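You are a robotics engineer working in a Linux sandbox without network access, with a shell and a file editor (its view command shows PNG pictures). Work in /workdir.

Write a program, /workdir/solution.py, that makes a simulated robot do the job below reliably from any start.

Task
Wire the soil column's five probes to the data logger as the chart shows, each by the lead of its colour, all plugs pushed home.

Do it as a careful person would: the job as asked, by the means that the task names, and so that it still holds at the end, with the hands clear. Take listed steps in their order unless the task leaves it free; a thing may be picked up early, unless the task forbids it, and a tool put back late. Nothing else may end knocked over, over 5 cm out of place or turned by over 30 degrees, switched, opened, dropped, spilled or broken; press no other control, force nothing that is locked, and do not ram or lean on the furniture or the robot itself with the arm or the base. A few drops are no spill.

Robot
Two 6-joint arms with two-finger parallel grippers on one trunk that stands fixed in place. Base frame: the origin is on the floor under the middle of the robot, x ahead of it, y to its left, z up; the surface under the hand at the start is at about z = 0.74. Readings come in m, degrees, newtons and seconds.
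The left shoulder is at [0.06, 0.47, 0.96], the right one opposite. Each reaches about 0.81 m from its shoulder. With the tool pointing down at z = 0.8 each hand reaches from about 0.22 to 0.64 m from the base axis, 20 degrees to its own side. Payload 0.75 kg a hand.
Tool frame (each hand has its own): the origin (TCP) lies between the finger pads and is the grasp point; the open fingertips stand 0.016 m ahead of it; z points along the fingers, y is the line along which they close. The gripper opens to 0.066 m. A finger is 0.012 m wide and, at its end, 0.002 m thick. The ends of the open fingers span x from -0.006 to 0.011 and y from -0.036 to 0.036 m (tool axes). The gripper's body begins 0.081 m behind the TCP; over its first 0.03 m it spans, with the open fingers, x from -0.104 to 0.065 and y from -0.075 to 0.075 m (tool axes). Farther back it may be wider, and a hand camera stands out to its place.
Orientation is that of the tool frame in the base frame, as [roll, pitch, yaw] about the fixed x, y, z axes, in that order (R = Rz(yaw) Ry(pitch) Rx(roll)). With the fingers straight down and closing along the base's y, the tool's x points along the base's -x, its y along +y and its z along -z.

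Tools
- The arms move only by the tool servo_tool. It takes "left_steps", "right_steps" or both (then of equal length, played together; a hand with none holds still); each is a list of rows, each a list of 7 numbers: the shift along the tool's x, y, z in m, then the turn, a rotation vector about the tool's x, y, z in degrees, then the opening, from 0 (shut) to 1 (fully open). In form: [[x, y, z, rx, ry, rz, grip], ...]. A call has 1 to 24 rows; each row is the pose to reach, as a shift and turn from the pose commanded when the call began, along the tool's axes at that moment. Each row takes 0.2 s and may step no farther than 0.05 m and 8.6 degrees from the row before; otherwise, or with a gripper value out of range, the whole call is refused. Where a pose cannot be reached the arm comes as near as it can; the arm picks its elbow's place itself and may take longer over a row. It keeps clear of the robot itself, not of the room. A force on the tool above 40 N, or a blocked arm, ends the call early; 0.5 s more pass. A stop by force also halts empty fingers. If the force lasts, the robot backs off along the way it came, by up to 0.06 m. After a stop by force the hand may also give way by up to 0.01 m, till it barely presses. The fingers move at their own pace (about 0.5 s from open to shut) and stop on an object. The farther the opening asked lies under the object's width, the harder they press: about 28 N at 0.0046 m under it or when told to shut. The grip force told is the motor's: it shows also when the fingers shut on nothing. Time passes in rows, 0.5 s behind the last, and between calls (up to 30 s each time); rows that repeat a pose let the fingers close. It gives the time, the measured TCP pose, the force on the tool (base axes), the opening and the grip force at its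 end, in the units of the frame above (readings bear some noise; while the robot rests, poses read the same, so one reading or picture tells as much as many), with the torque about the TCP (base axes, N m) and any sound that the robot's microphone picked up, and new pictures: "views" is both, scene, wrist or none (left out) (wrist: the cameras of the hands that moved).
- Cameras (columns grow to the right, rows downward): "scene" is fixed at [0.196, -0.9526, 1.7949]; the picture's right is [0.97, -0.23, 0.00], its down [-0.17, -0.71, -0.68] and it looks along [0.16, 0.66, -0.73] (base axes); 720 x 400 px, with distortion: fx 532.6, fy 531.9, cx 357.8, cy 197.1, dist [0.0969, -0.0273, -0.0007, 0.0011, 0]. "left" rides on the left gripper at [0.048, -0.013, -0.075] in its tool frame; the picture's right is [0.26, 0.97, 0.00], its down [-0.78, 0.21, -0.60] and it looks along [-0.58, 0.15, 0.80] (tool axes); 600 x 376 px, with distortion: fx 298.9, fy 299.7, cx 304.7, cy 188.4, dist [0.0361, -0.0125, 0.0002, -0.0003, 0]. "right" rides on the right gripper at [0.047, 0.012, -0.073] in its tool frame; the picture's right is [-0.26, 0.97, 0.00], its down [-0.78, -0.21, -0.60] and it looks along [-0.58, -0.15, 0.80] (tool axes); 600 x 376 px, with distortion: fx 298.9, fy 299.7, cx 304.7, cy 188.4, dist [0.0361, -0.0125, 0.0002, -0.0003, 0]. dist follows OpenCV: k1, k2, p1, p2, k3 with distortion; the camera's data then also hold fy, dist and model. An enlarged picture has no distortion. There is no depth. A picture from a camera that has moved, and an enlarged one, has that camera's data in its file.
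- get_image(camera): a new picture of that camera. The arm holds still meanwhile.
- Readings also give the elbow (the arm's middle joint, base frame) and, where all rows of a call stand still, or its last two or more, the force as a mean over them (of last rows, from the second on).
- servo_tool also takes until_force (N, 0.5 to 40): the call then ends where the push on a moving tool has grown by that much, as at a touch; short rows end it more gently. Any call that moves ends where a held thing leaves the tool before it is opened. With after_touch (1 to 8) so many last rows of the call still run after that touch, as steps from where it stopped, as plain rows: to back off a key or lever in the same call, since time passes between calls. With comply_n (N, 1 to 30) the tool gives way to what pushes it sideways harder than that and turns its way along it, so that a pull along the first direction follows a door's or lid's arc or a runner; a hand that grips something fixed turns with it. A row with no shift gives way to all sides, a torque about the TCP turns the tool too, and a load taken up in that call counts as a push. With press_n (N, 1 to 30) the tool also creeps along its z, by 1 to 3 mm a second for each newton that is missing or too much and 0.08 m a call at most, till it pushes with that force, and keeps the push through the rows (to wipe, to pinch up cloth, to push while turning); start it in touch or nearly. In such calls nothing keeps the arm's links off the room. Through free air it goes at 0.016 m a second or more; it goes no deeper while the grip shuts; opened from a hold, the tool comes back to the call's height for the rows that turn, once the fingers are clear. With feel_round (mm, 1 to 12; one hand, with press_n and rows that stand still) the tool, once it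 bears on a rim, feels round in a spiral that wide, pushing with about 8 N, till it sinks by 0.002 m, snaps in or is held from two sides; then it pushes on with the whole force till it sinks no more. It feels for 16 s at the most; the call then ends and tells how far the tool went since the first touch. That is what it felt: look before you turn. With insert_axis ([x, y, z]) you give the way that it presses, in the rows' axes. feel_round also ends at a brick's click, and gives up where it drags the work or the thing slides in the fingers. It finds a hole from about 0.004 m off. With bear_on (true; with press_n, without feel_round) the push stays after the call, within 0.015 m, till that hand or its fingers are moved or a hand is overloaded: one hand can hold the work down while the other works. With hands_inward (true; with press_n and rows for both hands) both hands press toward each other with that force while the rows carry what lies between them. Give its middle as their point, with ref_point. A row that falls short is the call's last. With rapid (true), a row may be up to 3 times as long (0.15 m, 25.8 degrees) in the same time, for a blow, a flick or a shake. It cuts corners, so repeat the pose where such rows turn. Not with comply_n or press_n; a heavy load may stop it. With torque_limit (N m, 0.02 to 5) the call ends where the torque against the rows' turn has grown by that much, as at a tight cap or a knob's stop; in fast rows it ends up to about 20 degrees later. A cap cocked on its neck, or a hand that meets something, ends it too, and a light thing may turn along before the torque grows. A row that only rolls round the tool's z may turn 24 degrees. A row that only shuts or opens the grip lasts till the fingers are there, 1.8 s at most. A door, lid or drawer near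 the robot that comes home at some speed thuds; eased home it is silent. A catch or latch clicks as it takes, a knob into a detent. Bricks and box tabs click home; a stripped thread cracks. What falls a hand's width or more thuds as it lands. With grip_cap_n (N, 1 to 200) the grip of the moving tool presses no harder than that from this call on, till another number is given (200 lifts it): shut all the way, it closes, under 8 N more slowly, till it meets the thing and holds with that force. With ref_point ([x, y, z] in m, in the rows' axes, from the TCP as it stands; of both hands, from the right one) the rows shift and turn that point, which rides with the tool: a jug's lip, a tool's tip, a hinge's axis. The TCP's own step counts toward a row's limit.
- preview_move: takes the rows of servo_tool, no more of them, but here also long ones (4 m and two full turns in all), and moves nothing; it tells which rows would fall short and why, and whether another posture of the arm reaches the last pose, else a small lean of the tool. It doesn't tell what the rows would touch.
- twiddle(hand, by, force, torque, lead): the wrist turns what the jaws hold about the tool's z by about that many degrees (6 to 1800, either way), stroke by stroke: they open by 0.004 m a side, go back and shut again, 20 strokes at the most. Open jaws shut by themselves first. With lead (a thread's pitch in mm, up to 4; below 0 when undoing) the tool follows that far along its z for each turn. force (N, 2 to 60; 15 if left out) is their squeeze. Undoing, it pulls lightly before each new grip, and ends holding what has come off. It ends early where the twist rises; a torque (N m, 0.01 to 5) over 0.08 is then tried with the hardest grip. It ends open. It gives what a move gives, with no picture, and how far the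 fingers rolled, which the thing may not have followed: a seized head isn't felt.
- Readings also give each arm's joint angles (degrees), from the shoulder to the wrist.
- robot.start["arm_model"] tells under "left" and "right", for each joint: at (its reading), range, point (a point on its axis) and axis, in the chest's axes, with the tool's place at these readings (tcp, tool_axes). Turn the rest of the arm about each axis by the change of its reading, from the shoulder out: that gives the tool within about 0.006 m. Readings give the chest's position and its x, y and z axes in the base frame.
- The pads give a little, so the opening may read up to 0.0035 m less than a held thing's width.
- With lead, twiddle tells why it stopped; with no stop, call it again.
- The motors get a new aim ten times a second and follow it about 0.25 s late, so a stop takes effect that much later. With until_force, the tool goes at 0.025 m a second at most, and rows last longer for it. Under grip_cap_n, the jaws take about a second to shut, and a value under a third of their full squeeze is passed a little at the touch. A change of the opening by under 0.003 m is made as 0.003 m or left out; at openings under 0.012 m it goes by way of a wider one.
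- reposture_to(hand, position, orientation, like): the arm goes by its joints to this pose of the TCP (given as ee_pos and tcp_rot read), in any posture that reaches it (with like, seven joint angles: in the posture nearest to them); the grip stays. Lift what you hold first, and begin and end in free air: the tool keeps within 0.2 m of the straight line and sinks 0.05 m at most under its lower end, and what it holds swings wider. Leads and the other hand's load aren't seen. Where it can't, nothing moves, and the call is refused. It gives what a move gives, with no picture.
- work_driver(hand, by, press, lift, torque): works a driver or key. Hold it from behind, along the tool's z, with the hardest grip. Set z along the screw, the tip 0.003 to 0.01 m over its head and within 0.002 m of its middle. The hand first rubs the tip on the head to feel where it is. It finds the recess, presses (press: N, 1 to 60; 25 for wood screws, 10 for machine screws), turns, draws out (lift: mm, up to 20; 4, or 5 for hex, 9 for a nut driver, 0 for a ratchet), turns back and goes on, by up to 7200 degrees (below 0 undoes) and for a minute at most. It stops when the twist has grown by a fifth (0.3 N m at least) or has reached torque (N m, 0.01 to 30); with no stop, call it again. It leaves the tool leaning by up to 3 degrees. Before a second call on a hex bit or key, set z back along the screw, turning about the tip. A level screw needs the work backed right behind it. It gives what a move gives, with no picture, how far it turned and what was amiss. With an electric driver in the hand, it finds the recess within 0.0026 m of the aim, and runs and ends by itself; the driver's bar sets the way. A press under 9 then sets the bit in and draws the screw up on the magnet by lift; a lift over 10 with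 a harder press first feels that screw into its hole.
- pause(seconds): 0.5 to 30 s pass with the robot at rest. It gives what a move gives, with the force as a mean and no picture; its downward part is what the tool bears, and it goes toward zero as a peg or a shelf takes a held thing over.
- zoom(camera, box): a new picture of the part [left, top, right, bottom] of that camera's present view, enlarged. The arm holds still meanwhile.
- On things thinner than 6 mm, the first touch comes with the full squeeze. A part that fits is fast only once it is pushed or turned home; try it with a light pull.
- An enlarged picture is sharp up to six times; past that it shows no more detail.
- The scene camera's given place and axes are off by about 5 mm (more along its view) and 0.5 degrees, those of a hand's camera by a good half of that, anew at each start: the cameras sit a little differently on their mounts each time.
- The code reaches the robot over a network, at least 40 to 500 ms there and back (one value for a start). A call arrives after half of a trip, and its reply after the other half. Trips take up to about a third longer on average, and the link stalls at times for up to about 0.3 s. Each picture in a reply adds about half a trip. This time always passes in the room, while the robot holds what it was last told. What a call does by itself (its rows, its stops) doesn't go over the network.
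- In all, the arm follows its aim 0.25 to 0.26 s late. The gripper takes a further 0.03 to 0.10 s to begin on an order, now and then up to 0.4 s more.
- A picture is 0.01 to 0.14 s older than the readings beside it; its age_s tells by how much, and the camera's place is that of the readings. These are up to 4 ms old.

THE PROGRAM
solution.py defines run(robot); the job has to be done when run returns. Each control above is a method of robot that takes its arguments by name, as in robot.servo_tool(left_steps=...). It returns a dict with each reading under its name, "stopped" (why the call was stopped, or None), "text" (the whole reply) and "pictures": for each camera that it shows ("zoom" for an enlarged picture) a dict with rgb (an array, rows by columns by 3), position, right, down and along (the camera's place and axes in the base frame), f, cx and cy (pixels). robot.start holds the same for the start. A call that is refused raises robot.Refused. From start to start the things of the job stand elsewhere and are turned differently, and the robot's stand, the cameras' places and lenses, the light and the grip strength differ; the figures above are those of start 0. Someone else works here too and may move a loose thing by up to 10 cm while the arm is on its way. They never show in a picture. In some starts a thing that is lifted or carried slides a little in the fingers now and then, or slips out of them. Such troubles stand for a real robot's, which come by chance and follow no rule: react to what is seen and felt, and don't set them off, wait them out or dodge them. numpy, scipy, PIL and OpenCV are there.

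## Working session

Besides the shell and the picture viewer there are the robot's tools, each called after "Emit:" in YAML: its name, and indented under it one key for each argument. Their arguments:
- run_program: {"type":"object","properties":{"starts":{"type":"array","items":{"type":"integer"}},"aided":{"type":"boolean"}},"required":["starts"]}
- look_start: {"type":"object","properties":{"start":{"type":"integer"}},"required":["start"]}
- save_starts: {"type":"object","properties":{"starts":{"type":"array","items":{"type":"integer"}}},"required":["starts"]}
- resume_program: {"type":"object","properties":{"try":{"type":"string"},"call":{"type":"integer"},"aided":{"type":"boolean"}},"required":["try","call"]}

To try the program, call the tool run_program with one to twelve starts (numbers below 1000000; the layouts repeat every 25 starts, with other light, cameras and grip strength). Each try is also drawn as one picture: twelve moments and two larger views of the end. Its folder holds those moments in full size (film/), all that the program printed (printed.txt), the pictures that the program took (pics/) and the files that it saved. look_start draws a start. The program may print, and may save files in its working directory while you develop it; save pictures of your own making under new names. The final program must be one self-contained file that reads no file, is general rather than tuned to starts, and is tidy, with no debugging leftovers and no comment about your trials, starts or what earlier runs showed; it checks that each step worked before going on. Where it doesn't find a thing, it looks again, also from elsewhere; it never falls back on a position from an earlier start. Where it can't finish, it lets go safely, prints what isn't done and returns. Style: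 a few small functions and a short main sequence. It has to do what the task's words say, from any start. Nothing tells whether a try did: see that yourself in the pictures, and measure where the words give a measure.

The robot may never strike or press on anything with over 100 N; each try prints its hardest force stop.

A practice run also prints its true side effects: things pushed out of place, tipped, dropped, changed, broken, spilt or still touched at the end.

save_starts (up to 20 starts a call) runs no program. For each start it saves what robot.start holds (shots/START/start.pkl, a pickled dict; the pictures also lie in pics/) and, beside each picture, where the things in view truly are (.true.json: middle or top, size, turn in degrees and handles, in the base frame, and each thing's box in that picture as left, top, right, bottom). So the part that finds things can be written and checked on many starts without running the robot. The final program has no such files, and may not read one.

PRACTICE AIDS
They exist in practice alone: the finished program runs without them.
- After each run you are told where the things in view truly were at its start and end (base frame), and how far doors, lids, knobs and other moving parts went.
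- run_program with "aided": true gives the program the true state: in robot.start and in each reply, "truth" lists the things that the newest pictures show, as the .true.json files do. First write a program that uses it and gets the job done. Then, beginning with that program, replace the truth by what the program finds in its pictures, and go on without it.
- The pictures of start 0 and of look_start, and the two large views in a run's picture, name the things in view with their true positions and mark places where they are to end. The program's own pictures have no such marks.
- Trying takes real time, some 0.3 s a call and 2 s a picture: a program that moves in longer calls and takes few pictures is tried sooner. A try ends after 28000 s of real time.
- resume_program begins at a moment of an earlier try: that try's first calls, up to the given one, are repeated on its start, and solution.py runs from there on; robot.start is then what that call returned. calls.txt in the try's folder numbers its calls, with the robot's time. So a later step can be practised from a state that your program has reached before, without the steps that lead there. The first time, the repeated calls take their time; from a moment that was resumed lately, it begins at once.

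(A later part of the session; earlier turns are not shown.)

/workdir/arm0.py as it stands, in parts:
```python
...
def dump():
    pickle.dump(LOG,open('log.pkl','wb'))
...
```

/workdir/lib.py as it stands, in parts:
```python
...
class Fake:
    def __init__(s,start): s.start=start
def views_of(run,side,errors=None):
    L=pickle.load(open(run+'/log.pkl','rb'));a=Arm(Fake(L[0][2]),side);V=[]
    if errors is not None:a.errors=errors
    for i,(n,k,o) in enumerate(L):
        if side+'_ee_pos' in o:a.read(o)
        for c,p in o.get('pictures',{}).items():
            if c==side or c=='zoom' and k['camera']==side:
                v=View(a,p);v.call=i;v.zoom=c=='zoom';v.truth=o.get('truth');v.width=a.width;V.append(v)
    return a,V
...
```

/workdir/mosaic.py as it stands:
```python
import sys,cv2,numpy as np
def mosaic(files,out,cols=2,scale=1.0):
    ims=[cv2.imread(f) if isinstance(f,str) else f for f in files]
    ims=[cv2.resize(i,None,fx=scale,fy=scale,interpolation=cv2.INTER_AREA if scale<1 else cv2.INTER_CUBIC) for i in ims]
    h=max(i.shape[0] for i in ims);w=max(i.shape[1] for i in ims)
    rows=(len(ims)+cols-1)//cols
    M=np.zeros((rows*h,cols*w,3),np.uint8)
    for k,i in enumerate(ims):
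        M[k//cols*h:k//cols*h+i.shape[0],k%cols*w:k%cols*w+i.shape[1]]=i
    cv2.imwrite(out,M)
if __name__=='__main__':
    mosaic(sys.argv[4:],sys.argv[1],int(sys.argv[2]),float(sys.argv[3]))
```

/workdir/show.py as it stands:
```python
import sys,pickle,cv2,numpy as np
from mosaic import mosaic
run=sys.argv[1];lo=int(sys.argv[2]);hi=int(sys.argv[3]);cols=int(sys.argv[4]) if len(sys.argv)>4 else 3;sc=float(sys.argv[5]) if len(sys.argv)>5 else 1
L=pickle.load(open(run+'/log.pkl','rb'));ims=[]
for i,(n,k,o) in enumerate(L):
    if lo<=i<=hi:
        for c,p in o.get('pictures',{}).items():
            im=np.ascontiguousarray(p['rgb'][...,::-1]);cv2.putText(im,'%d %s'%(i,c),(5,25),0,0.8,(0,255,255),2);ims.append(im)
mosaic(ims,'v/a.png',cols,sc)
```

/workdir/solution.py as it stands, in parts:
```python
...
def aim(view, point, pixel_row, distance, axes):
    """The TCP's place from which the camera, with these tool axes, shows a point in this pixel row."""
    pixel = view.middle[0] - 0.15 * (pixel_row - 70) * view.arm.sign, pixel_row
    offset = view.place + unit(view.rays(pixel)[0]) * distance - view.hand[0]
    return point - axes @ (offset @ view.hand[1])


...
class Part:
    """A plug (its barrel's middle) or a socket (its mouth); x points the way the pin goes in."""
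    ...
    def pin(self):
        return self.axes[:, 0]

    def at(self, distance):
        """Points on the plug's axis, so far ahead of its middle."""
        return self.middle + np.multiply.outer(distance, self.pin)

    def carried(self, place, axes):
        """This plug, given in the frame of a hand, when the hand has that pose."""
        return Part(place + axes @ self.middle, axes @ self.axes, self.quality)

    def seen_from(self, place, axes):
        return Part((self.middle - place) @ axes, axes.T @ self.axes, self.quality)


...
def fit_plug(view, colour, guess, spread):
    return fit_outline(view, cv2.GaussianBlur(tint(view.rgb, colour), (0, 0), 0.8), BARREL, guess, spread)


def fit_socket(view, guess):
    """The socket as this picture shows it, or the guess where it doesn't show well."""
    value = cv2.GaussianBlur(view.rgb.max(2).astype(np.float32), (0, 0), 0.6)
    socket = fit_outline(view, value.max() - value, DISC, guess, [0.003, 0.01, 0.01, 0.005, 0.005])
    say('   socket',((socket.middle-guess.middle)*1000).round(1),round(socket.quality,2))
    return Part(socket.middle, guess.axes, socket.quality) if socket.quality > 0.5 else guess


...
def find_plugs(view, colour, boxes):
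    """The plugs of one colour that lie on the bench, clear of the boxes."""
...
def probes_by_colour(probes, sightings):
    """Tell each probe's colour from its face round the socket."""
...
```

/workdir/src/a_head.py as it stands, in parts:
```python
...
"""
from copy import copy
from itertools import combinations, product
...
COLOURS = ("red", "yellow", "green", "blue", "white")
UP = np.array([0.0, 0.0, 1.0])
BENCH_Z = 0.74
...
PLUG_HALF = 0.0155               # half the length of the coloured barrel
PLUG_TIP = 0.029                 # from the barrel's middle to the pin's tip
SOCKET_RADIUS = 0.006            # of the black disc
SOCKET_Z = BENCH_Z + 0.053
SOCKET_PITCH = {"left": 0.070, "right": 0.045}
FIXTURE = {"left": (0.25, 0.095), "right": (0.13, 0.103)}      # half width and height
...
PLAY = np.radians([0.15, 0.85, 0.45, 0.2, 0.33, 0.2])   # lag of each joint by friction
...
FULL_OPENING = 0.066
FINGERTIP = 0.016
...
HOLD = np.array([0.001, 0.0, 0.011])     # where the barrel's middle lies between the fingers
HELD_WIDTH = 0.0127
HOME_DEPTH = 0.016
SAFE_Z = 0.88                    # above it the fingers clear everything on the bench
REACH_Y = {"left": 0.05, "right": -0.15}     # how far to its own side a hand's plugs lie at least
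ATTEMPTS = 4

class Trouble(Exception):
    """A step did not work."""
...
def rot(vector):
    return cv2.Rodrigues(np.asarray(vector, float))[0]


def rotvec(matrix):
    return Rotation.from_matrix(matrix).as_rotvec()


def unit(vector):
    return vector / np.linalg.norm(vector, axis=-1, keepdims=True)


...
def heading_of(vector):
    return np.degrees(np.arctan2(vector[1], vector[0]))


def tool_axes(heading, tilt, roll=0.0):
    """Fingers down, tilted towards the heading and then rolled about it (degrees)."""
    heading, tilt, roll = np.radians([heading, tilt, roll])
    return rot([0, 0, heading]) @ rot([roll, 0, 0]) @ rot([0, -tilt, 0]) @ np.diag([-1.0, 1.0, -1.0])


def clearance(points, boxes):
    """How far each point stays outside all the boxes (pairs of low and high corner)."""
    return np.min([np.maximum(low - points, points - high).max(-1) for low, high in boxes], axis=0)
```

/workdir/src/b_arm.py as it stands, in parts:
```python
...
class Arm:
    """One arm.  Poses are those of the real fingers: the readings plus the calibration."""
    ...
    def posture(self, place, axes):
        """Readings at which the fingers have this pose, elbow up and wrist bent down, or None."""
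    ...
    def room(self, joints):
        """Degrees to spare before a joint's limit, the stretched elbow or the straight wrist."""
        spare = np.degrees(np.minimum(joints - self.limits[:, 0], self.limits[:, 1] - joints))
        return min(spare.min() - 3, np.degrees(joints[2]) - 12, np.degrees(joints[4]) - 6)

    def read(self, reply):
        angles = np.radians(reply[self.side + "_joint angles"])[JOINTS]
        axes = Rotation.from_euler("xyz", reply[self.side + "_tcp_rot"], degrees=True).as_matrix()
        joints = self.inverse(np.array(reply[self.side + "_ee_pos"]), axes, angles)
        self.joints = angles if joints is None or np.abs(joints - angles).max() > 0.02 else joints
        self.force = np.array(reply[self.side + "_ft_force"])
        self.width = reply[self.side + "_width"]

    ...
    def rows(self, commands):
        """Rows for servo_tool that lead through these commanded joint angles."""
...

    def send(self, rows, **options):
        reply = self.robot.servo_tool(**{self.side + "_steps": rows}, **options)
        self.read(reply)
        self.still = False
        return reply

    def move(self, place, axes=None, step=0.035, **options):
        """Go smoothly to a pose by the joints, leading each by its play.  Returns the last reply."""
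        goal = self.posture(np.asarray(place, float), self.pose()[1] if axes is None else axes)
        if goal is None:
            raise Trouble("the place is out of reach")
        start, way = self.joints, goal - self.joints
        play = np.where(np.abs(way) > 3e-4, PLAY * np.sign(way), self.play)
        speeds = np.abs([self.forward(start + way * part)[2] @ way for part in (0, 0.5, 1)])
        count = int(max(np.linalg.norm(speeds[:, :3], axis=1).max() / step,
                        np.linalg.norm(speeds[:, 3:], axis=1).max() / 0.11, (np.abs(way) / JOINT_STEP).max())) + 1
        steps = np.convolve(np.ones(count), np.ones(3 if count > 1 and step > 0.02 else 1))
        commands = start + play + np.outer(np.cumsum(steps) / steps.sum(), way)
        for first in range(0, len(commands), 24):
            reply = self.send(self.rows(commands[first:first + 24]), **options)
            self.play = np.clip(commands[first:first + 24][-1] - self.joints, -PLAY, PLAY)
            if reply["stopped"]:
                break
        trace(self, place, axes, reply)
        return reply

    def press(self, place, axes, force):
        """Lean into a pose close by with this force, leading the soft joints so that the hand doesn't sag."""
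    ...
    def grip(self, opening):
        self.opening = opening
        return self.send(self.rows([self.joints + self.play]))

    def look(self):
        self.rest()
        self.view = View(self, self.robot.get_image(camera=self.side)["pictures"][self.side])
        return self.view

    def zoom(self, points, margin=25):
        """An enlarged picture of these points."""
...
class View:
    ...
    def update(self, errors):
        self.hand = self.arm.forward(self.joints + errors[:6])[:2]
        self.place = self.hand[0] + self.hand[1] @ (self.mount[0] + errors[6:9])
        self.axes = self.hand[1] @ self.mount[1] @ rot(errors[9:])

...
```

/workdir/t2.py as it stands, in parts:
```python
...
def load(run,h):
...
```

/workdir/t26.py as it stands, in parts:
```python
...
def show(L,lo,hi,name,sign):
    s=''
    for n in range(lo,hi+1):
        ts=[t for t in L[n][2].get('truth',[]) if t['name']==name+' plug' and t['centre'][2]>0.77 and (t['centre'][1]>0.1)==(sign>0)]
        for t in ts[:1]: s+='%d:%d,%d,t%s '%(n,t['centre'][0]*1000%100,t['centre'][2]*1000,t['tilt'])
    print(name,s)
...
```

```bash
cd /workdir && cp -r src src_v1 && python3 - <<'E'
import re
def sub(path, old, new, count=1):
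    s=open(path).read()
    assert old in s, (path, old)
    open(path,'w').write(s.replace(old,new,count))

# head
sub('src/a_head.py','SOCKET_Z = BENCH_Z + 0.053','SOCKET_Z = BENCH_Z + 0.054')
sub('src/a_head.py','''HELD_WIDTH = 0.0127
HOME_DEPTH = 0.016
''','''HELD_WIDTH = 0.0127
HOME_DEPTH = 0.015               # of the pin's tip in the socket
DROOP = 0.0012                   # a pin lies this far under its socket's middle
''')
sub('src/a_head.py','ATTEMPTS = 4','ATTEMPTS = 6                     # for one plug in one round\nROUNDS = 3')

# arm
sub('src/b_arm.py','''    def send(self, rows, **options):
        reply = self.robot.servo_tool(**{self.side + "_steps": rows}, **options)
''','''    def send(self, rows):
        try:
            reply = self.robot.servo_tool(**{self.side + "_steps": rows})
        except self.robot.Refused as refusal:
            raise Trouble(f"a move was refused: {refusal}")
''')
sub('src/b_arm.py','''    def move(self, place, axes=None, step=0.035, **options):
        """Go smoothly to a pose by the joints, leading each by its play.  Returns the last reply."""
''','''    def move(self, place, axes=None, step=0.035):
        """Go smoothly to a pose by the joints, leading each by its play."""
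''')
sub('src/b_arm.py','''            reply = self.send(self.rows(commands[first:first + 24]), **options)
            self.play = np.clip(commands[first:first + 24][-1] - self.joints, -PLAY, PLAY)
            if reply["stopped"]:
                break
        trace(self, place, axes, reply)
        return reply
''','''            reply = self.send(self.rows(commands[first:first + 24]))
            self.play = np.clip(commands[first:first + 24][-1] - self.joints, -PLAY, PLAY)
            trace(self, place, axes, reply)
            if reply["stopped"]:
                self.play = np.zeros(6)
                raise Trouble(f"the {self.side} arm was stopped")
''')
sub('src/b_arm.py','''        self.opening = opening
        return self.send(''','''        self.opening = opening
        self.send(''')
sub('src/b_arm.py','''        self.force = np.array(reply[self.side + "_ft_force"])
''','''        self.force = np.array(reply[self.side + "_ft_force"])  # DEBUG
''')
sub('src/b_arm.py','''    def read(self, reply):''','''    def reaches(self, poses, room=3):
        """Whether the arm can go through these poses, without coming near a limit or swinging round."""
        postures = []
        for place, axes in poses:
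            postures.append(self.posture(place, axes))
            if postures[-1] is None or self.room(postures[-1]) < room:
                return False
        return np.ptp(postures, axis=0).max() < 1.2

    def read(self, reply):''')
E
cat > src/f_pick.py <<'E'
# ---------------------------------------------------------------- taking a plug from the bench

def fixture_box(side, sockets):
    half, height = FIXTURE[side]
    x, y, _ = sockets[2].middle
    return np.array([x, y - half, 0.0]), np.array([x + 0.2, y + half, BENCH_Z + height])


def plug_box(socket):
    return socket.middle - [0.05, 0.008, 0.06], socket.middle + [0.0, 0.008, 0.008]


def hand_points(opening):
    """Points on the outside of the fingers, their rail and the cameras, in the tool's frame."""
    def sheet(first, second):
        return np.linspace(np.linspace(*first, 4), np.linspace(*second, 4), 9).reshape(-1, 3)

    tip, knuckle = opening / 2 + 0.002, opening / 2 + 0.028
    half = np.vstack([
        sheet(([-0.004, tip, FINGERTIP], [0.009, tip, FINGERTIP]), ([-0.03, knuckle, -0.053], [0.022, knuckle, -0.053])),
        sheet(([-0.022, 0, -0.078], [0.02, 0, -0.078]), ([-0.022, 0.076, -0.078], [0.02, 0.076, -0.078])),
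        [[-0.104, 0.022, -0.095], [0.065, 0.025, -0.072]]])
    return np.vstack([half, half * [1, -1, 1]])


def hand_clearance(place, axes, opening, boxes):
    return clearance(place + hand_points(opening) @ axes.T, boxes).min()


def travel(arm, place, axes):
    """Go to a pose above the height of the fixtures."""
    here, now = arm.pose()
    if here[2] < SAFE_Z - 0.01 and arm.reaches([(here, now), ([*here[:2], SAFE_Z], now)], 0):
        arm.move([*here[:2], SAFE_Z])
    arm.move(place, axes)


def scan(arm, colours, boxes):
    """Look over this hand's half of the bench; returns the clearest plug seen of each colour."""
    found = {}
    arm.opening = FULL_OPENING
    for x, y, tilt in SCAN:
        place, axes = np.array([x, y * arm.sign, 0.98]), tool_axes(0, tilt)
        wanted = [colour for colour in colours if colour not in found or found[colour].quality < 0.85]
        if wanted and arm.posture(place, axes) is not None:
            travel(arm, place, axes)
            view = arm.look()
            for colour in wanted:
                for plug in find_plugs(view, colour, boxes):
                    if plug.middle[1] * arm.sign > REACH_Y[arm.side] and plug.quality > found.get(colour, GOOD_HOLD).quality:
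                        found[colour] = plug
    return found


# Place and tilt of the hand for looking over the bench.
SCAN = ((0.33, 0.27, -25), (0.33, 0.42, -25), (0.33, 0.12, -25), (0.33, 0.57, -25), (0.43, 0.5, -15), (0.43, 0.35, -15),
        (0.43, 0.2, -15), (0.4, 0.05, -10), (0.26, 0.2, -25), (0.26, 0.35, -25), (0.26, 0.5, -25))


def look_closely(arm, colour, guess, boxes):
    """Find a plug again from close by, from a second side if need be."""
    arm.opening = FULL_OPENING
    for turns in ((0, 40, -40, 90, -90, 180), (-60, 60, -120, 120)):
        for turn, tilt, roll in product(turns, (10, -5, 25), (0, 15, -15)):
            axes = tool_axes(heading_of(guess.pin) + turn, tilt, roll)
            place = aim(arm.view, guess.middle, 125, 0.23, axes)
            if hand_clearance(place, axes, arm.opening, boxes) > 0.015 and arm.reaches([(place, axes)], 5):
                travel(arm, place, axes)
                plugs = [plug for plug in find_plugs(arm.look(), colour, boxes)
                         if plug.quality > 0.6 and np.linalg.norm(plug.middle - guess.middle) < 0.15]
                say('  close',[(p.middle.round(3).tolist(),round(heading_of(p.pin)),float(round(p.quality,2))) for p in plugs])
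                if plugs:
                    return max(plugs, key=lambda plug: plug.quality)
                break
    raise Trouble(f"the {colour} plug was not found")


Grasp = namedtuple("Grasp", "back turn tilt roll opening")     # back: how far behind the barrel's middle


def grasp_pose(plug, grasp, height):
    """The hand's pose for this grasp, so far above the place where the fingertips meet the bench."""
    heading = heading_of(plug.pin) + grasp.turn
    axes = tool_axes(heading, grasp.tilt, grasp.roll)
    return plug.at(-grasp.back) - axes @ HOLD - height * tool_axes(heading, 0, grasp.roll)[:, 2], axes


def plan_grasp(arm, plug, boxes, openings):
    """The grasp that the things round the plug allow: by the barrel and upright if it may be, else by the cord."""
    plans = []
    rolls = (0, 5, -5, 10, -10, 15, -15, 20, -20, 25, -25, 35, -35)
    for grasp in map(Grasp._make, product((0, 0.02, 0.04), (0, 180), (15, 10, 22, 0), rolls, openings)):
        free = min(hand_clearance(*grasp_pose(plug, grasp, height), grasp.opening, boxes) for height in (0, 0.025))
        cost = abs(grasp.roll) + abs(grasp.tilt - 15) * 0.7 - 1000 * grasp.opening + 4000 * max(0.008 - free, 0)
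        if free > -0.001:
            plans.append((cost + 2500 * grasp.back + grasp.turn / 3, grasp))
    for _, grasp in sorted(plans):
        if arm.reaches(grasp_pose(plug, grasp, height) for height in (-0.005, 0.04, 0.11)):
            return grasp
    raise Trouble("the hand cannot get at the plug")


def pick(arm, colour, plug, grasp):
    """Take a plug from the bench and lift it; returns it in the hand's frame."""
    say('  plan',tuple(grasp))
    arm.opening = grasp.opening
    arm.move(*grasp_pose(plug, grasp, 0.11))
    arm.move(*grasp_pose(plug, grasp, 0.035))
    seen = fit_plug(arm.look(), colour, plug, [0.01, 0.01, 0.004, 0.02, 0.2])
    say('  hover',seen.middle,round(heading_of(seen.pin),1),round(seen.quality,2))
    if seen.quality > 0.55:
        plug = seen
    elif not grasp.back:
        raise Trouble(f"the {colour} plug has moved")
    slant = abs(np.sin(np.radians(grasp.roll))) / 2       # a rolled hand meets the bench with one finger first
    for height in (0.02, 0.009, 0.002, -0.003):
        arm.move(*grasp_pose(plug, grasp, height + slant * arm.opening))
    if abs(grasp.roll) > 5:
        arm.grip(0.018)
        arm.move(*grasp_pose(plug, grasp, -0.004 + slant * 0.014))
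    arm.grip(0)
    held = plug.seen_from(*arm.pose())
    say('  grip',arm.width,held.middle,arm.force)
    place, axes = grasp_pose(plug, grasp, 0.085)
    arm.move(place - 0.015 * plug.pin, axes)
    if grasp.back or grasp.turn or abs(arm.width - HELD_WIDTH) > 0.002:
        raise Trouble(f"the {colour} plug has to be gripped anew")
    return Part(np.array([held.middle[0], 0, HOLD[2]]), rot(np.cross(held.pin, unit(held.pin * [1, 0, 1]))) @ held.axes)


def put_down(arm, spot):
    """Lay whatever the fingers hold on the bench at this spot, and open them."""
    if arm.opening == 0 and arm.width > 0.001:
        poses = [[(np.array([*spot[:2], BENCH_Z + height]), tool_axes(heading * arm.sign, 15))
                  for height in (0.11, 0.045, 0.03, 0.022, 0.018)] for heading in (45, 15, 75, -15)]
        for pose in next(filter(arm.reaches, poses), []):
            arm.move(*pose)
    arm.grip(0.028)
    back_off(arm, 0.06)


def back_off(arm, distance):
    """Draw the hand back along its fingers."""
    place, axes = arm.pose()
    arm.move(place - distance * axes[:, 2], step=0.015)


E
cat > src/g_insert.py <<'E'
# ---------------------------------------------------------------- plugging in

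GOOD_HOLD = Part(HOLD, tool_axes(0, 15).T)       # a plug as it should lie in the hand's frame


def measure_held(arm, view, colour, held):
    """The plug in the hand's frame, as this picture shows it; it may have slid or swung in the fingers."""
    if abs(arm.width - HELD_WIDTH) > 0.003:
        raise Trouble(f"the {colour} plug slipped from the fingers")
    best = None
    for swing in (0, 0.25, -0.25, 0.5, -0.5):
        guess = Part(held.middle, rot([0, swing, 0]) @ held.axes).carried(*view.hand)
        plug = fit_plug(view, colour, guess, [0.006, 0.002, 0.004, 0.15, 0.03]).seen_from(*view.hand)
        if best is None or plug.quality > best.quality + 0.08:
            best = plug
        if best.quality > 0.7:
            break
    say('   held',len(LOG)-1,(best.middle*1000).round(1),'tilt',np.degrees(np.arctan2(best.pin[2],-best.pin[0])).round(1),'yaw',np.degrees(best.pin[1]).round(1),round(best.quality,2))
    return best if best.quality > 0.45 else held


def aligned(held, socket, roll, depth):
    """The hand's pose at which the pin's tip is this deep in the socket (below zero: before it)."""
    axes = tool_axes(heading_of(socket.pin), 15, roll)
    turn = np.cross(axes @ held.pin, socket.pin)
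    axes = rot(unit(turn + 1e-9) * np.arccos(np.clip(axes @ held.pin @ socket.pin, -1, 1))) @ axes
    return socket.at(depth - PLUG_TIP) - DROOP * UP - axes @ held.middle, axes


def best_roll(arm, held, socket):
    """The roll about the pin that leaves the joints room."""
    def merit(roll):
        postures = [arm.posture(*aligned(held, socket, roll, depth)) for depth in (-0.08, 0.025)]
        return min(-99 if joints is None else min(arm.room(joints), 20) for joints in postures) - abs(roll) / 10

    return max(-arm.sign * np.arange(0, 31, 5), key=merit)


def sits_well(arm, held, socket, roll):
    """Whether the plug lies deep in the fingers, and so that they stay clear of the socket's face."""
    face = socket.middle - [0, 0.1, 0.1], np.array([*socket.middle[:2] + 0.1, BENCH_Z + FIXTURE[arm.side][1]])
    return held.middle[2] < 0.0175 and hand_clearance(*aligned(held, socket, roll, HOME_DEPTH), 0.024, [face]) > -0.003


def tip_in(arm, held, socket):
    """The pin's tip in the socket's frame: depth, to the left, up."""
    return (held.carried(*arm.pose()).at(PLUG_TIP) + DROOP * UP - socket.middle) @ socket.axes


def approach(arm, colour, held, socket, roll):
    """Bring the pin's tip to the socket's mouth, correcting both by sight; returns them as last seen."""
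    for depth in (-0.07, -0.035, -0.018):
        place, axes = aligned(held, socket, roll, depth)
        arm.move(place + (0.025 * UP if depth < -0.05 else 0), axes)
        ends = held.carried(*arm.pose()).at(np.array([-PLUG_HALF, PLUG_TIP]))
        view = arm.zoom(ends if depth < -0.05 else np.vstack([ends, socket.middle]))
        held = measure_held(arm, view, colour, held)
        if not sits_well(arm, held, socket, roll):
            raise Trouble(f"the {colour} plug sits badly in the fingers")
        if depth > -0.05:
            socket = fit_socket(view, socket)
    for depth in (-0.01, -0.005, -0.002):
        arm.move(*aligned(held, socket, roll, depth))
    return held, socket


def push_home(arm, held, socket, roll):
    """Push the pin in along its axis, harder where it sticks, until it snaps home."""
    DEBUG['n']=DEBUG.get('n',int(arm.robot.start['left_ee_pos'][0]*1e4))+1;variant=DEBUG['n']%4
    force, lead, tip = 3.0, np.zeros(3), tip_in(arm, held, socket)
    say('   tip',(tip*1000).round(1),'variant',variant)
    for _ in range(40):
        place, axes = aligned(held, socket, roll, tip[0])
        axes = rot(-np.radians(0.05 * force * (variant > 1)) * socket.axes[:, 1]) @ axes
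        reply = arm.press(place + socket.axes @ lead, axes, force * socket.pin)
        last, tip = tip, tip_in(arm, held, socket)
        say('   push',len(LOG)-1,force,(tip*1000).round(1),arm.force,reply['stopped'],'SNAP' if 'snap' in reply['text'] else '','POP' if 'pop' in reply['text'] else '')
        if reply["stopped"] or "snap" in reply["text"]:
            return not reply["stopped"]
        if tip[0] > HOME_DEPTH + 0.008 or force > (13 if tip[0] < 0.005 else 34):
            break
        if tip[0] - last[0] < 0.0012:
            force += 2 if tip[0] < 0.005 else 3
        if variant % 2:
            lead = np.clip(lead - tip * [0, 0.5, 0.5], -0.003, 0.003)
    return False


def draw_out(arm, held, socket, roll):
    """Pull the held plug straight back until its pin is free."""
    for force in range(3, 31, 3):
        depth = tip_in(arm, held, socket)[0]
        if depth < -0.003:
            break
        arm.press(*aligned(held, socket, roll, depth - 0.002), -force * socket.pin)
    arm.move(*aligned(held, socket, roll, -0.03))


def let_go(arm):
    """Take the load off the hand, open it a little and lift it clear."""
    arm.move(*arm.pose())
    arm.grip(0.024)
    back_off(arm, 0.045)


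def plug_in(arm, colour, held, socket):
    """Carry the held plug to its socket, push it home and let go."""
    roll = best_roll(arm, held, socket)
    place, axes = aligned(held, socket, roll, -0.075)
    say('  roll',roll)
    arm.move(place + 0.05 * UP, axes)
    for _ in range(3):
        held, mouth = approach(arm, colour, held, socket, roll)
        if push_home(arm, held, mouth, roll):
            return let_go(arm)
        draw_out(arm, held, mouth, roll)
    raise Trouble(f"the {colour} plug would not go home")


def seat_gap(arm, colour, socket):
    """How far the barrel stands off its socket, by sight; None if no such plug shows there."""
    view = arm.zoom(socket.at(np.array([-0.04, 0.0])))
    guesses = [Part(socket.at(-PLUG_HALF - gap), socket.axes) for gap in (-0.001, 0.004, 0.009)]
    plug = max((fit_plug(view, colour, guess, [0.01, 0.004, 0.001, 0.01, 0.01]) for guess in guesses), key=lambda plug: plug.quality)
    say('   seat',len(LOG)-1,colour,((socket.middle-plug.at(PLUG_HALF))*1000).round(1),round(plug.quality,2))
    return (socket.middle - plug.at(PLUG_HALF)) @ socket.pin if plug.quality > 0.3 else None


def is_home(arm, colour, socket):
    """Look whether this plug is home in the socket; if it stands off, push it once more."""
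    roll = best_roll(arm, GOOD_HOLD, socket)
    place, axes = aligned(GOOD_HOLD, socket, roll, HOME_DEPTH - 0.005)
    arm.opening = 0.028
    for second_look in (False, True):
        arm.move(place - 0.055 * axes[:, 2], axes)
        gap = seat_gap(arm, colour, socket)
        if gap is None or gap < 0.0016 or second_look:
            return gap is not None and gap < 0.0016
        grip_place, _ = aligned(GOOD_HOLD, socket, roll, PLUG_TIP - PLUG_HALF - gap)
        for height in (0.025, 0.008, 0):
            arm.move(grip_place - height * axes[:, 2], axes)
        arm.grip(0)
        push_home(arm, GOOD_HOLD, socket, roll)
        let_go(arm)


E
cat > src/h_main.py <<'E'
# ---------------------------------------------------------------- the job

def next_colour(found, sockets, failures):
    """Best first: a plug whose cord won't come to hang over another, and the nearer the sockets the sooner."""
    def rank(colour):
        offsets = [plug.middle - sockets[colour].middle for other, plug in found.items() if other != colour]
        covered = sum(abs(offset[1]) < 0.06 and offset[0] > -0.11 for offset in offsets)
        return failures[colour], covered, -found[colour].middle[0]

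    return min(found, key=rank)


def connect(arm, colour, guess, socket, boxes, attempt):
    """One attempt to take a plug from the bench and put it in its socket.  The hand is empty afterwards."""
    try:
        plug = look_closely(arm, colour, guess, boxes)
        grasp = plan_grasp(arm, plug, boxes, (0.028, 0.024, 0.021)[attempt % 3:])
        plug_in(arm, colour, pick(arm, colour, plug, grasp), socket)
        return is_home(arm, colour, socket)
    except Trouble as trouble:
        say('TROUBLE',len(LOG)-1,trouble)
        print(trouble)
        put_down(arm, socket.middle + [-0.15 - 0.025 * (attempt % 3), 0.03 * arm.sign * (attempt % 2), 0])
        return False


def wire(arm, sockets, colours, boxes):
    """Put this hand's end of each of these leads in its socket."""
    failures, found, done = dict.fromkeys(colours, 0), {}, [colour for colour in sockets if colour not in colours]
    while todo := [colour for colour in colours if colour not in done and failures[colour] < ATTEMPTS]:
        missing = [colour for colour in todo if colour not in found]
        found.update(scan(arm, missing, boxes))
        for colour in missing:
            failures[colour] += 2 * (colour not in found)
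        if found:
            colour = next_colour(found, sockets, failures)
            say('==',arm.side,colour,len(LOG),found[colour].middle,round(heading_of(found[colour].pin)),round(found[colour].quality,2))
            obstacles = boxes + [plug_box(sockets[other]) for other in done]
            if connect(arm, colour, found.pop(colour), sockets[colour], obstacles, failures[colour]):
                done.append(colour)
            else:
                failures[colour] += 1


def inspect(arm, sockets):
    """Look along the row; returns the colours whose plugs are not home."""
    row = sorted(sockets, key=lambda colour: sockets[colour].middle[1])
    travel(arm, sockets[row[0]].middle + [-0.12, 0, 0.1], tool_axes(0, 15, best_roll(arm, GOOD_HOLD, sockets[row[0]])))
    return [colour for colour in row if not is_home(arm, colour, sockets[colour])]


def park(arm):
    travel(arm, [0.27, 0.47 * arm.sign, 1.03], tool_axes(0, 0))


def twice(step, *arguments):
    """Try a step once more if it fails."""
    try:
        return step(*arguments)
    except Trouble as trouble:
        print(trouble)
        return step(*arguments)


def learn_layout(left, right):
    """For each arm, the socket that each colour belongs in; and the boxes that the hands keep out of."""
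    park(right)
    probes, sightings = twice(survey_sockets, left)
    channels = twice(find_channels, left, probes)
    say(channels)
    park(left)
    inputs, _ = twice(survey_sockets, right)
    park(right)
    sockets = {left: probes_by_colour(probes, sightings), right: {colour: inputs[channels[colour] - 1] for colour in COLOURS}}
    return sockets, [fixture_box("left", probes), fixture_box("right", inputs)]


def work(arm, step, *arguments):
    """Let one arm do a step and then stand clear.  Returns the step's result, or None if it broke off."""
    try:
        return step(arm, *arguments)
    except Trouble as trouble:
        say('BROKE OFF',len(LOG)-1,trouble)
        print(trouble)
        arm.grip(0.028)
    finally:
        park(arm)


def main(robot):
    arms = Arm(robot, "left"), Arm(robot, "right")
    todo = {arm: COLOURS for arm in arms}
    try:
        sockets, boxes = learn_layout(*arms)
        for _ in range(ROUNDS):
            for arm in arms:
                if todo[arm]:
                    work(arm, wire, sockets[arm], todo[arm], boxes)
            for arm in arms:
                loose = work(arm, inspect, sockets[arm])
                todo[arm] = todo[arm] if loose is None else loose
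            if not any(todo.values()):
                return print("All ten plugs are home.")
    except Trouble as trouble:
        say('GAVE UP',len(LOG)-1,trouble)
        print(trouble)
    for arm, name in zip(arms, ("probes", "logger")):
        if todo[arm]:
            print(f"Not plugged into the {name}:", ", ".join(todo[arm]))


E
cat > src/z_debug.py <<'E'
import pickle, traceback
np.set_printoptions(precision=4, suppress=True, linewidth=200)
LOG=[];DEBUG={}
OUT=open('out.txt','w') if __name__!='lib' else None
def say(*a): print(*a,file=OUT,flush=True)
def trace(arm,place,axes,o):
    p,R=arm.pose()
    say('  ',len(LOG)-1,arm.side[0],'to',np.asarray(place),'err',((p-place)*1000).round(1),'' if axes is None else np.degrees(rotvec(R@axes.T)).round(1),'F',arm.force,'w',arm.width,'t',o['t'],o['text'].split('t: ')[0][:260].strip(),[l for l in o['text'].split('\n') if 'heard' in l])
def slim(o):
    o=dict(o)
    if 'pictures' in o: o['pictures']={c:{**p,'rgb':cv2.imencode('.jpg',np.ascontiguousarray(p['rgb']),[1,97,cv2.IMWRITE_JPEG_SAMPLING_FACTOR,cv2.IMWRITE_JPEG_SAMPLING_FACTOR_444])[1]} for c,p in o['pictures'].items()}
    return o
class Rec:
    def __init__(s, robot):
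        s.r=robot; s.Refused=robot.Refused; s.start=robot.start
        LOG.append(('start',{},slim(robot.start)))
    def __getattr__(s,n):
        f=getattr(s.r,n)
        def g(**k):
            o=f(**k); LOG.append((n,k,slim(o)))
            return o
        return g
def run(robot):
    try:
        main(Rec(robot))
    except Exception:
        say(traceback.format_exc()); print(traceback.format_exc()[-400:])
    finally:
        pickle.dump(LOG,open('log.pkl','wb'))
E
sed -i 's/^from copy import copy/from collections import namedtuple\nfrom copy import copy/' src/a_head.py
python3 - <<'E'
s=open('/workdir/lib.py').read()
s=s.replace("def views_of(run,side,errors=None):\n    L=pickle.load(open(run+'/log.pkl','rb'));","""def load(run):
    L=pickle.load(open(run+'/log.pkl','rb'))
    for n,k,o in L:
        for p in o.get('pictures',{}).values():
            if p['rgb'].ndim<3: p['rgb']=cv2.imdecode(p['rgb'],1)
    return L
def views_of(run,side,errors=None):
    L=load(run);""")
open('/workdir/lib.py','w').write(s)
s=open('/workdir/show.py').read()
s=s.replace("im=np.ascontiguousarray(p['rgb'][...,::-1])","im=p['rgb'] if p['rgb'].ndim==3 else cv2.imdecode(p['rgb'],1);im=np.ascontiguousarray(im[...,::-1])")
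open('/workdir/show.py','w').write(s)
E
cat src/*.py > solution.py; python3 --version; python3 -c "import lib; import cv2,numpy as np; print(lib.slim({'pictures':{'a':{'rgb':np.zeros((30,30,3),np.uint8)}}})['pictures']['a']['rgb'].shape)"; python3 -m pyflakes solution.py 2>&1 | head; df -h /workdir | tail -1; du -sh runs
```

```text
Python 3.13.15
(657,)
python3.13: No module named pyflakes
/dev/vda        252G  2.4G   79G   3% /
911M	runs
```

```bash
cd /workdir && python3 - <<'E'
s=open('src/f_pick.py').read()
s=s.replace('''    arm.grip(0.028)
    back_off(arm, 0.06)
''','''    arm.grip(0.028)
    if arm.pose()[0][2] < SAFE_Z - 0.03:
        back_off(arm, 0.06)
''')
s=s.replace('''                for plug in find_plugs(view, colour, boxes):
                    if plug.middle[1] * arm.sign > REACH_Y[arm.side] and plug.quality > found.get(colour, GOOD_HOLD).quality:
                        found[colour] = plug
''','''                for plug in find_plugs(view, colour, boxes):
                    clearer = colour not in found or plug.quality > found[colour].quality
                    if clearer and plug.middle[1] * arm.sign > REACH_Y[arm.side]:
                        found[colour] = plug
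''')
open('src/f_pick.py','w').write(s)
E
cat src/*.py > solution.py; python3 - <<'E'
import sys;sys.path.insert(0,'/workdir')
from lib import *
S=pickle.load(open(glob.glob('/workdir/shots/*/start.pkl')[0],'rb'))
a=Arm(Fake(S),'left')
print(GOOD_HOLD.pin)
boxes=[(np.array([0.55,0,0]),np.array([0.75,0.5,0.835]))]
for x,h in ((0.4,90),(0.535,90),(0.52,0),(0.53,45),(0.3,-20),(0.52,180),(0.54,90)):
    t=time.time()
    try: print(x,h,plan_grasp(a,Part(np.array([x,0.35,0.747]),rot([0,0,np.radians(h)])),boxes,(0.028,0.024,0.021)),round(time.time()-t,2))
    except Trouble as e: print(x,h,e,time.time()-t)
E
```

```text
[-0.9659  0.      0.2588]
0.4 90 Grasp(back=0, turn=0, tilt=15, roll=0, opening=0.028) 0.26
0.535 90 Grasp(back=0, turn=0, tilt=15, roll=-25, opening=0.021) 0.26
0.52 0 Grasp(back=0, turn=0, tilt=15, roll=0, opening=0.028) 0.25
0.53 45 Grasp(back=0, turn=0, tilt=22, roll=-20, opening=0.021) 0.26
0.3 -20 Grasp(back=0, turn=0, tilt=10, roll=0, opening=0.028) 0.26
0.52 180 Grasp(back=0, turn=180, tilt=15, roll=0, opening=0.028) 0.25
0.54 90 the hand cannot get at the plug 0.2534947395324707
```

Emit:
run_program:
  starts: [0,8,10,11,12,21,3,5]
  aided: true

```text
start 0: the program ran to its end; ended at 1359 s after 1044 calls; force stops 3, the hardest at 52 N; side effects: none; picture: runs/019_start0/film.png
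truly, at the start (base frame, m): red lead middle [0.492, -0.068, 0.743]; red plug middle [0.525, 0.294, 0.747], turned 180.0 degrees; red plug middle [0.458, -0.431, 0.747], turned -4.0 degrees; yellow lead middle [0.505, 0.019, 0.744]; yellow plug middle [0.519, 0.382, 0.747], turned -4.0 degrees; yellow plug middle [0.494, -0.345, 0.747], turned 178.0 degrees; green lead middle [0.262, -0.02, 0.743]; green plug middle [0.272, 0.345, 0.747], turned 178.0 degrees; green plug middle [0.253, -0.385, 0.747], turned 173.0 degrees; blue lead middle [0.374, 0.036, 0.743]; blue plug middle [0.368, 0.401, 0.747], turned 164.0 degrees; blue plug middle [0.38, -0.329, 0.747], turned -180.0 degrees; white lead middle [0.304, 0.015, 0.743]; white plug middle [0.312, 0.38, 0.747], turned 4.0 degrees; white plug middle [0.295, -0.35, 0.747], turned 178.0 degrees
truly, at the end (base frame, m): red lead middle [0.43, 0.04, 0.76]; red plug middle [0.526, 0.32, 0.795], turned -85.0 degrees; red plug middle [0.526, -0.195, 0.795], turned -86.0 degrees; yellow lead middle [0.427, 0.056, 0.759]; yellow plug middle [0.527, 0.25, 0.795], turned 87.0 degrees; yellow plug middle [0.527, -0.15, 0.795], turned 90.0 degrees; green lead middle [0.376, -0.049, 0.762]; green plug middle [0.527, 0.18, 0.795], turned -88.0 degrees; green plug middle [0.526, -0.285, 0.795], turned -88.0 degrees; blue lead middle [0.378, -0.086, 0.766]; blue plug middle [0.526, 0.111, 0.795], turned 89.0 degrees; blue plug middle [0.527, -0.33, 0.795], turned -91.0 degrees; white lead middle [0.365, -0.05, 0.758]; white plug middle [0.527, 0.04, 0.795], turned -90.0 degrees; white plug middle [0.527, -0.24, 0.795], turned -92.0 degrees
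the blue plug sits badly in the fingers
the red plug sits badly in the fingers
the right arm was stopped
All ten plugs are home.

start 8: the program ran to its end; ended at 980 s after 909 calls; force stops 3, the hardest at 40 N; side effects: none; picture: runs/019_start8/film.png
truly, at the start (base frame, m): red lead middle [0.341, -0.076, 0.743]; red plug middle [0.33, 0.286, 0.747], turned -178.0 degrees; red plug middle [0.372, -0.438, 0.747], turned 2.0 degrees; yellow lead middle [0.521, -0.027, 0.743]; yellow plug middle [0.549, 0.337, 0.747], turned -3.0 degrees; yellow plug middle [0.493, -0.39, 0.747], turned 151.0 degrees; green lead middle [0.427, -0.011, 0.743]; green plug middle [0.433, 0.354, 0.747], turned 179.0 degrees; green plug middle [0.423, -0.376, 0.747], turned 173.0 degrees; blue lead middle [0.565, 0.049, 0.743]; blue plug middle [0.568, 0.414, 0.747], turned 127.0 degrees; blue plug middle [0.561, -0.316, 0.747], turned 179.0 degrees; white lead middle [0.361, 0.064, 0.743]; white plug middle [0.362, 0.421, 0.747], turned -6.0 degrees; white plug middle [0.33, -0.296, 0.747], turned -175.0 degrees
truly, at the end (base frame, m): red lead middle [0.44, 0.103, 0.765]; red plug middle [0.577, 0.37, 0.795], turned -84.0 degrees; red plug middle [0.577, -0.145, 0.795], turned -90.0 degrees; yellow lead middle [0.443, 0.053, 0.757]; yellow plug middle [0.577, 0.3, 0.795], turned 88.0 degrees; yellow plug middle [0.577, -0.1, 0.795], turned -90.0 degrees; green lead middle [0.432, 0.002, 0.759]; green plug middle [0.577, 0.23, 0.795], turned 76.0 degrees; green plug middle [0.577, -0.235, 0.795], turned -90.0 degrees; blue lead middle [0.442, -0.023, 0.76]; blue plug middle [0.577, 0.16, 0.795], turned 88.0 degrees; blue plug middle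 [0.577, -0.28, 0.795], turned -91.0 degrees; white lead middle [0.433, 0.011, 0.765]; white plug middle [0.577, 0.09, 0.795], turned -90.0 degrees; white plug middle [0.576, -0.19, 0.795], turned -89.0 degrees
the blue plug sits badly in the fingers
All ten plugs are home.

start 10: the program ran to its end; ended at 1076 s after 958 calls; force stops 2, the hardest at 40 N; side effects: none; picture: runs/019_start10/film.png
truly, at the start (base frame, m): red lead middle [0.506, 0.004, 0.743]; red plug middle [0.572, 0.354, 0.747], turned 33.0 degrees; red plug middle [0.447, -0.352, 0.747], turned -6.0 degrees; yellow lead middle [0.543, 0.147, 0.743]; yellow plug middle [0.522, 0.509, 0.747], turned 5.0 degrees; yellow plug middle [0.564, -0.216, 0.747], turned 9.0 degrees; green lead middle [0.347, -0.019, 0.743]; green plug middle [0.325, 0.345, 0.747], turned -177.0 degrees; green plug middle [0.371, -0.383, 0.747], turned 178.0 degrees; blue lead middle [0.448, -0.026, 0.743]; blue plug middle [0.486, 0.337, 0.747], turned 127.0 degrees; blue plug middle [0.409, -0.389, 0.747], turned 173.0 degrees; white lead middle [0.375, 0.111, 0.743]; white plug middle [0.354, 0.476, 0.747], turned 8.0 degrees; white plug middle [0.394, -0.253, 0.747], turned -178.0 degrees
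truly, at the end (base frame, m): red lead middle [0.457, 0.145, 0.758]; red plug middle [0.577, 0.42, 0.795], turned 90.0 degrees; red plug middle [0.577, -0.095, 0.795], turned -90.0 degrees; yellow lead middle [0.481, 0.126, 0.757]; yellow plug middle [0.576, 0.35, 0.795], turned 88.0 degrees; yellow plug middle [0.576, -0.05, 0.795], turned -89.0 degrees; green lead middle [0.43, 0.04, 0.759]; green plug middle [0.577, 0.28, 0.795], turned 88.0 degrees; green plug middle [0.577, -0.185, 0.795], turned -90.0 degrees; blue lead middle [0.441, -0.011, 0.758]; blue plug middle [0.577, 0.21, 0.795], turned 57.0 degrees; blue plug middle [0.577, -0.23, 0.795], turned -92.0 degrees; white lead middle [0.488, 0.003, 0.781]; white plug middle [0.577, 0.14, 0.795], turned -89.0 degrees; white plug middle [0.577, -0.139, 0.795], turned -91.0 degrees
the yellow plug sits badly in the fingers
the yellow plug sits badly in the fingers
All ten plugs are home.

start 11: the program ran to its end; ended at 1103 s after 1010 calls; force stops 3, the hardest at 40 N; side effects: none; picture: runs/019_start11/film.png
truly, at the start (base frame, m): red lead middle [0.416, -0.098, 0.744]; red plug middle [0.488, 0.245, 0.747], turned -39.0 degrees; red plug middle [0.433, -0.46, 0.747], turned -177.0 degrees; yellow lead middle [0.513, -0.084, 0.743]; yellow plug middle [0.55, 0.278, 0.747], turned -4.0 degrees; yellow plug middle [0.488, -0.445, 0.747], turned 4.0 degrees; green lead middle [0.314, -0.036, 0.743]; green plug middle [0.299, 0.329, 0.747], turned -178.0 degrees; green plug middle [0.331, -0.401, 0.747], turned 177.0 degrees; blue lead middle [0.479, 0.026, 0.743]; blue plug middle [0.439, 0.38, 0.747], turned -173.0 degrees; blue plug middle [0.552, -0.321,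 0.747], turned 15.0 degrees; white lead middle [0.416, 0.006, 0.743]; white plug middle [0.37, 0.367, 0.747], turned -174.0 degrees; white plug middle [0.456, -0.357, 0.747], turned -175.0 degrees
truly, at the end (base frame, m): red lead middle [0.454, 0.094, 0.761]; red plug middle [0.577, 0.37, 0.795], turned -47.0 degrees; red plug middle [0.576, -0.146, 0.795], turned -89.0 degrees; yellow lead middle [0.468, 0.063, 0.759]; yellow plug middle [0.577, 0.3, 0.795], turned 89.0 degrees; yellow plug middle [0.577, -0.1, 0.795], turned -89.0 degrees; green lead middle [0.43, -0.008, 0.758]; green plug middle [0.577, 0.23, 0.795], turned 88.0 degrees; green plug middle [0.577, -0.235, 0.795], turned -96.0 degrees; blue lead middle [0.434, -0.009, 0.755]; blue plug middle [0.406, 0.157, 0.752], turned 116.0 degrees; blue plug middle [0.576, -0.28, 0.795], turned 88.0 degrees; white lead middle [0.468, 0.005, 0.761]; white plug middle [0.577, 0.09, 0.795], turned -90.0 degrees; white plug middle [0.577, -0.19, 0.795], turned -89.0 degrees
the blue plug sits badly in the fingers
the blue plug sits badly in the fingers
the blue plug sits badly in the fingers
the blue plug sits badly in the fingers
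the place is out of reach
the blue plug has moved
All ten plugs are home.

start 12: the program ran to its end; ended at 1405 s after 936 calls; force stops 1, the hardest at 40 N; side effects: none; picture: runs/019_start12/film.png
truly, at the start (base frame, m): red lead middle [0.46, -0.105, 0.743]; red plug middle [0.436, 0.259, 0.747], turned 176.0 degrees; red plug middle [0.478, -0.47, 0.747], turned 4.0 degrees; yellow lead middle [0.521, 0.059, 0.743]; yellow plug middle [0.524, 0.42, 0.747], turned 3.0 degrees; yellow plug middle [0.419, -0.274, 0.747], turned 137.0 degrees; green lead middle [0.374, 0.108, 0.743]; green plug middle [0.422, 0.47, 0.747], turned 172.0 degrees; green plug middle [0.327, -0.254, 0.747], turned 167.0 degrees; blue lead middle [0.556, -0.114, 0.743]; blue plug middle [0.548, 0.248, 0.747], turned 99.0 degrees; blue plug middle [0.553, -0.476, 0.747], turned 178.0 degrees; white lead middle [0.432, -0.054, 0.744]; white plug middle [0.479, 0.301, 0.747], turned -178.0 degrees; white plug middle [0.364, -0.41, 0.747], turned 170.0 degrees
truly, at the end (base frame, m): red lead middle [0.458, 0.039, 0.761]; red plug middle [0.576, 0.32, 0.795], turned -88.0 degrees; red plug middle [0.577, -0.195, 0.795], turned -89.0 degrees; yellow lead middle [0.499, 0.038, 0.758]; yellow plug middle [0.577, 0.25, 0.795], turned -86.0 degrees; yellow plug middle [0.576, -0.151, 0.795], turned -88.0 degrees; green lead middle [0.431, -0.03, 0.76]; green plug middle [0.576, 0.18, 0.795], turned -90.0 degrees; green plug middle [0.577, -0.285, 0.795], turned -96.0 degrees; blue lead middle [0.467, -0.096, 0.76]; blue plug middle [0.577, 0.11, 0.795], turned -90.0 degrees; blue plug middle [0.577, -0.33, 0.795], turned -90.0 degrees; white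 lead middle [0.452, -0.106, 0.76]; white plug middle [0.577, 0.04, 0.795], turned -90.0 degrees; white plug middle [0.577, -0.24, 0.795], turned 95.0 degrees
the blue plug sits badly in the fingers
the red plug was not found
a move was refused: row 1 steps farther than a row can; nothing moved
Not plugged into the logger: red, yellow, green, blue, white

start 21: the program ran to its end; ended at 1270 s after 1030 calls; force stops 6, the hardest at 64 N; side effects: none; picture: runs/019_start21/film.png
truly, at the start (base frame, m): red lead middle [0.449, 0.033, 0.743]; red plug middle [0.43, 0.397, 0.747], turned 11.0 degrees; red plug middle [0.467, -0.332, 0.747], turned 4.0 degrees; yellow lead middle [0.474, 0.116, 0.743]; yellow plug middle [0.477, 0.481, 0.747], turned 1.0 degrees; yellow plug middle [0.472, -0.249, 0.747], turned 163.0 degrees; green lead middle [0.29, 0.053, 0.743]; green plug middle [0.253, 0.416, 0.747], turned -174.0 degrees; green plug middle [0.329, -0.31, 0.747], turned -180.0 degrees; blue lead middle [0.4, 0.168, 0.743]; blue plug middle [0.372, 0.532, 0.747], turned 168.0 degrees; blue plug middle [0.428, -0.196, 0.747], turned -176.0 degrees; white lead middle [0.34, 0.144, 0.743]; white plug middle [0.288, 0.505, 0.747], turned 13.0 degrees; white plug middle [0.39, -0.218, 0.747], turned -173.0 degrees
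truly, at the end (base frame, m): red lead middle [0.397, 0.203, 0.758]; red plug middle [0.527, 0.47, 0.795], turned 88.0 degrees; red plug middle [0.527, -0.045, 0.795], turned -90.0 degrees; yellow lead middle [0.379, 0.172, 0.76]; yellow plug middle [0.527, 0.4, 0.795], turned 88.0 degrees; yellow plug middle [0.526, -0.001, 0.795], turned -89.0 degrees; green lead middle [0.376, 0.09, 0.763]; green plug middle [0.526, 0.33, 0.795], turned 73.0 degrees; green plug middle [0.526, -0.135, 0.795], turned -89.0 degrees; blue lead middle [0.38, 0.061, 0.76]; blue plug middle [0.527, 0.26, 0.795], turned 74.0 degrees; blue plug middle [0.527, -0.18, 0.795], turned -92.0 degrees; white lead middle [0.358, 0.068, 0.758]; white plug middle [0.527, 0.19, 0.795], turned -86.0 degrees; white plug middle [0.527, -0.09, 0.795], turned -89.0 degrees
the yellow plug sits badly in the fingers
the yellow plug sits badly in the fingers
All ten plugs are home.

start 3: the program ran to its end; ended at 3102 s after 2364 calls; force stops 4, the hardest at 50 N; side effects: none; picture: runs/019_start3/film.png
truly, at the start (base frame, m): red lead middle [0.529, 0.14, 0.743]; red plug middle [0.572, 0.5, 0.747], turned -6.0 degrees; red plug middle [0.487, -0.219, 0.747], turned -178.0 degrees; yellow lead middle [0.48, 0.042, 0.744]; yellow plug middle [0.535, 0.401, 0.747], turned 172.0 degrees; yellow plug middle [0.432, -0.319, 0.747], turned -8.0 degrees; green lead middle [0.372, 0.107, 0.743]; green plug middle [0.416, 0.469, 0.747], turned -6.0 degrees; green plug middle [0.263, -0.23, 0.747], turned 138.0 degrees; blue lead middle [0.502, 0.054, 0.744]; blue plug middle [0.457, 0.411, 0.747], turned -177.0 degrees; blue plug middle [0.56, -0.3, 0.747], turned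 4.0 degrees; white lead middle [0.319, 0.024, 0.743]; white plug middle [0.286, 0.388, 0.747], turned 5.0 degrees; white plug middle [0.348, -0.34, 0.747], turned 179.0 degrees
truly, at the end (base frame, m): red lead middle [0.466, 0.108, 0.757]; red plug middle [0.577, 0.37, 0.795], turned 89.0 degrees; red plug middle [0.577, -0.145, 0.795], turned -90.0 degrees; yellow lead middle [0.438, 0.049, 0.759]; yellow plug middle [0.577, 0.3, 0.795], turned 89.0 degrees; yellow plug middle [0.577, -0.1, 0.795], turned -89.0 degrees; green lead middle [0.316, 0.116, 0.678]; green plug middle [0.577, 0.23, 0.795], turned -85.0 degrees; green plug middle [0.223, 0.061, 0.398], turned 155.0 degrees; blue lead middle [0.469, -0.009, 0.764]; blue plug middle [0.577, 0.16, 0.795], turned 89.0 degrees; blue plug middle [0.577, -0.28, 0.795], turned -90.0 degrees; white lead middle [0.405, -0.007, 0.764]; white plug middle [0.577, 0.09, 0.795], turned -89.0 degrees; white plug middle [0.577, -0.19, 0.794], turned -93.0 degrees
the blue plug sits badly in the fingers
the blue plug was not found
the blue plug has moved
the blue plug was not found
the blue plug was not found
the white plug sits badly in the fingers
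the green plug was not found
Not plugged into the probes: blue
Not plugged into the logger: green

start 5: the program ran to its end; ended at 1038 s after 887 calls; force stops 3, the hardest at 56 N; side effects: none; picture: runs/019_start5/film.png
truly, at the start (base frame, m): red lead middle [0.459, -0.078, 0.743]; red plug middle [0.511, 0.28, 0.747], turned 175.0 degrees; red plug middle [0.395, -0.437, 0.747], turned -9.0 degrees; yellow lead middle [0.4, -0.016, 0.743]; yellow plug middle [0.446, 0.342, 0.747], turned -6.0 degrees; yellow plug middle [0.356, -0.37, 0.747], turned 179.0 degrees; green lead middle [0.321, 0.11, 0.743]; green plug middle [0.31, 0.474, 0.747], turned -179.0 degrees; green plug middle [0.333, -0.255, 0.747], turned 172.0 degrees; blue lead middle [0.477, 0.118, 0.744]; blue plug middle [0.513, 0.478, 0.747], turned 179.0 degrees; blue plug middle [0.443, -0.232, 0.747], turned -28.0 degrees; white lead middle [0.394, 0.118, 0.743]; white plug middle [0.396, 0.478, 0.747], turned 1.0 degrees; white plug middle [0.402, -0.24, 0.747], turned 172.0 degrees
truly, at the end (base frame, m): red lead middle [0.416, 0.085, 0.756]; red plug middle [0.527, 0.37, 0.795], turned 90.0 degrees; red plug middle [0.527, -0.145, 0.795], turned -89.0 degrees; yellow lead middle [0.404, 0.039, 0.759]; yellow plug middle [0.527, 0.3, 0.795], turned -88.0 degrees; yellow plug middle [0.527, -0.1, 0.795], turned -88.0 degrees; green lead middle [0.375, 0.004, 0.762]; green plug middle [0.527, 0.23, 0.795], turned 90.0 degrees; green plug middle [0.527, -0.235, 0.795], turned -92.0 degrees; blue lead middle [0.395, -0.016, 0.764]; blue plug middle [0.527, 0.16, 0.795], turned 89.0 degrees; blue plug middle [0.527, -0.28, 0.795], turned -91.0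 degrees; white lead middle [0.374, -0.005, 0.758]; white plug middle [0.527, 0.09, 0.795], turned -90.0 degrees; white plug middle [0.526, -0.19, 0.795], turned -90.0 degrees
All ten plugs are home.
```

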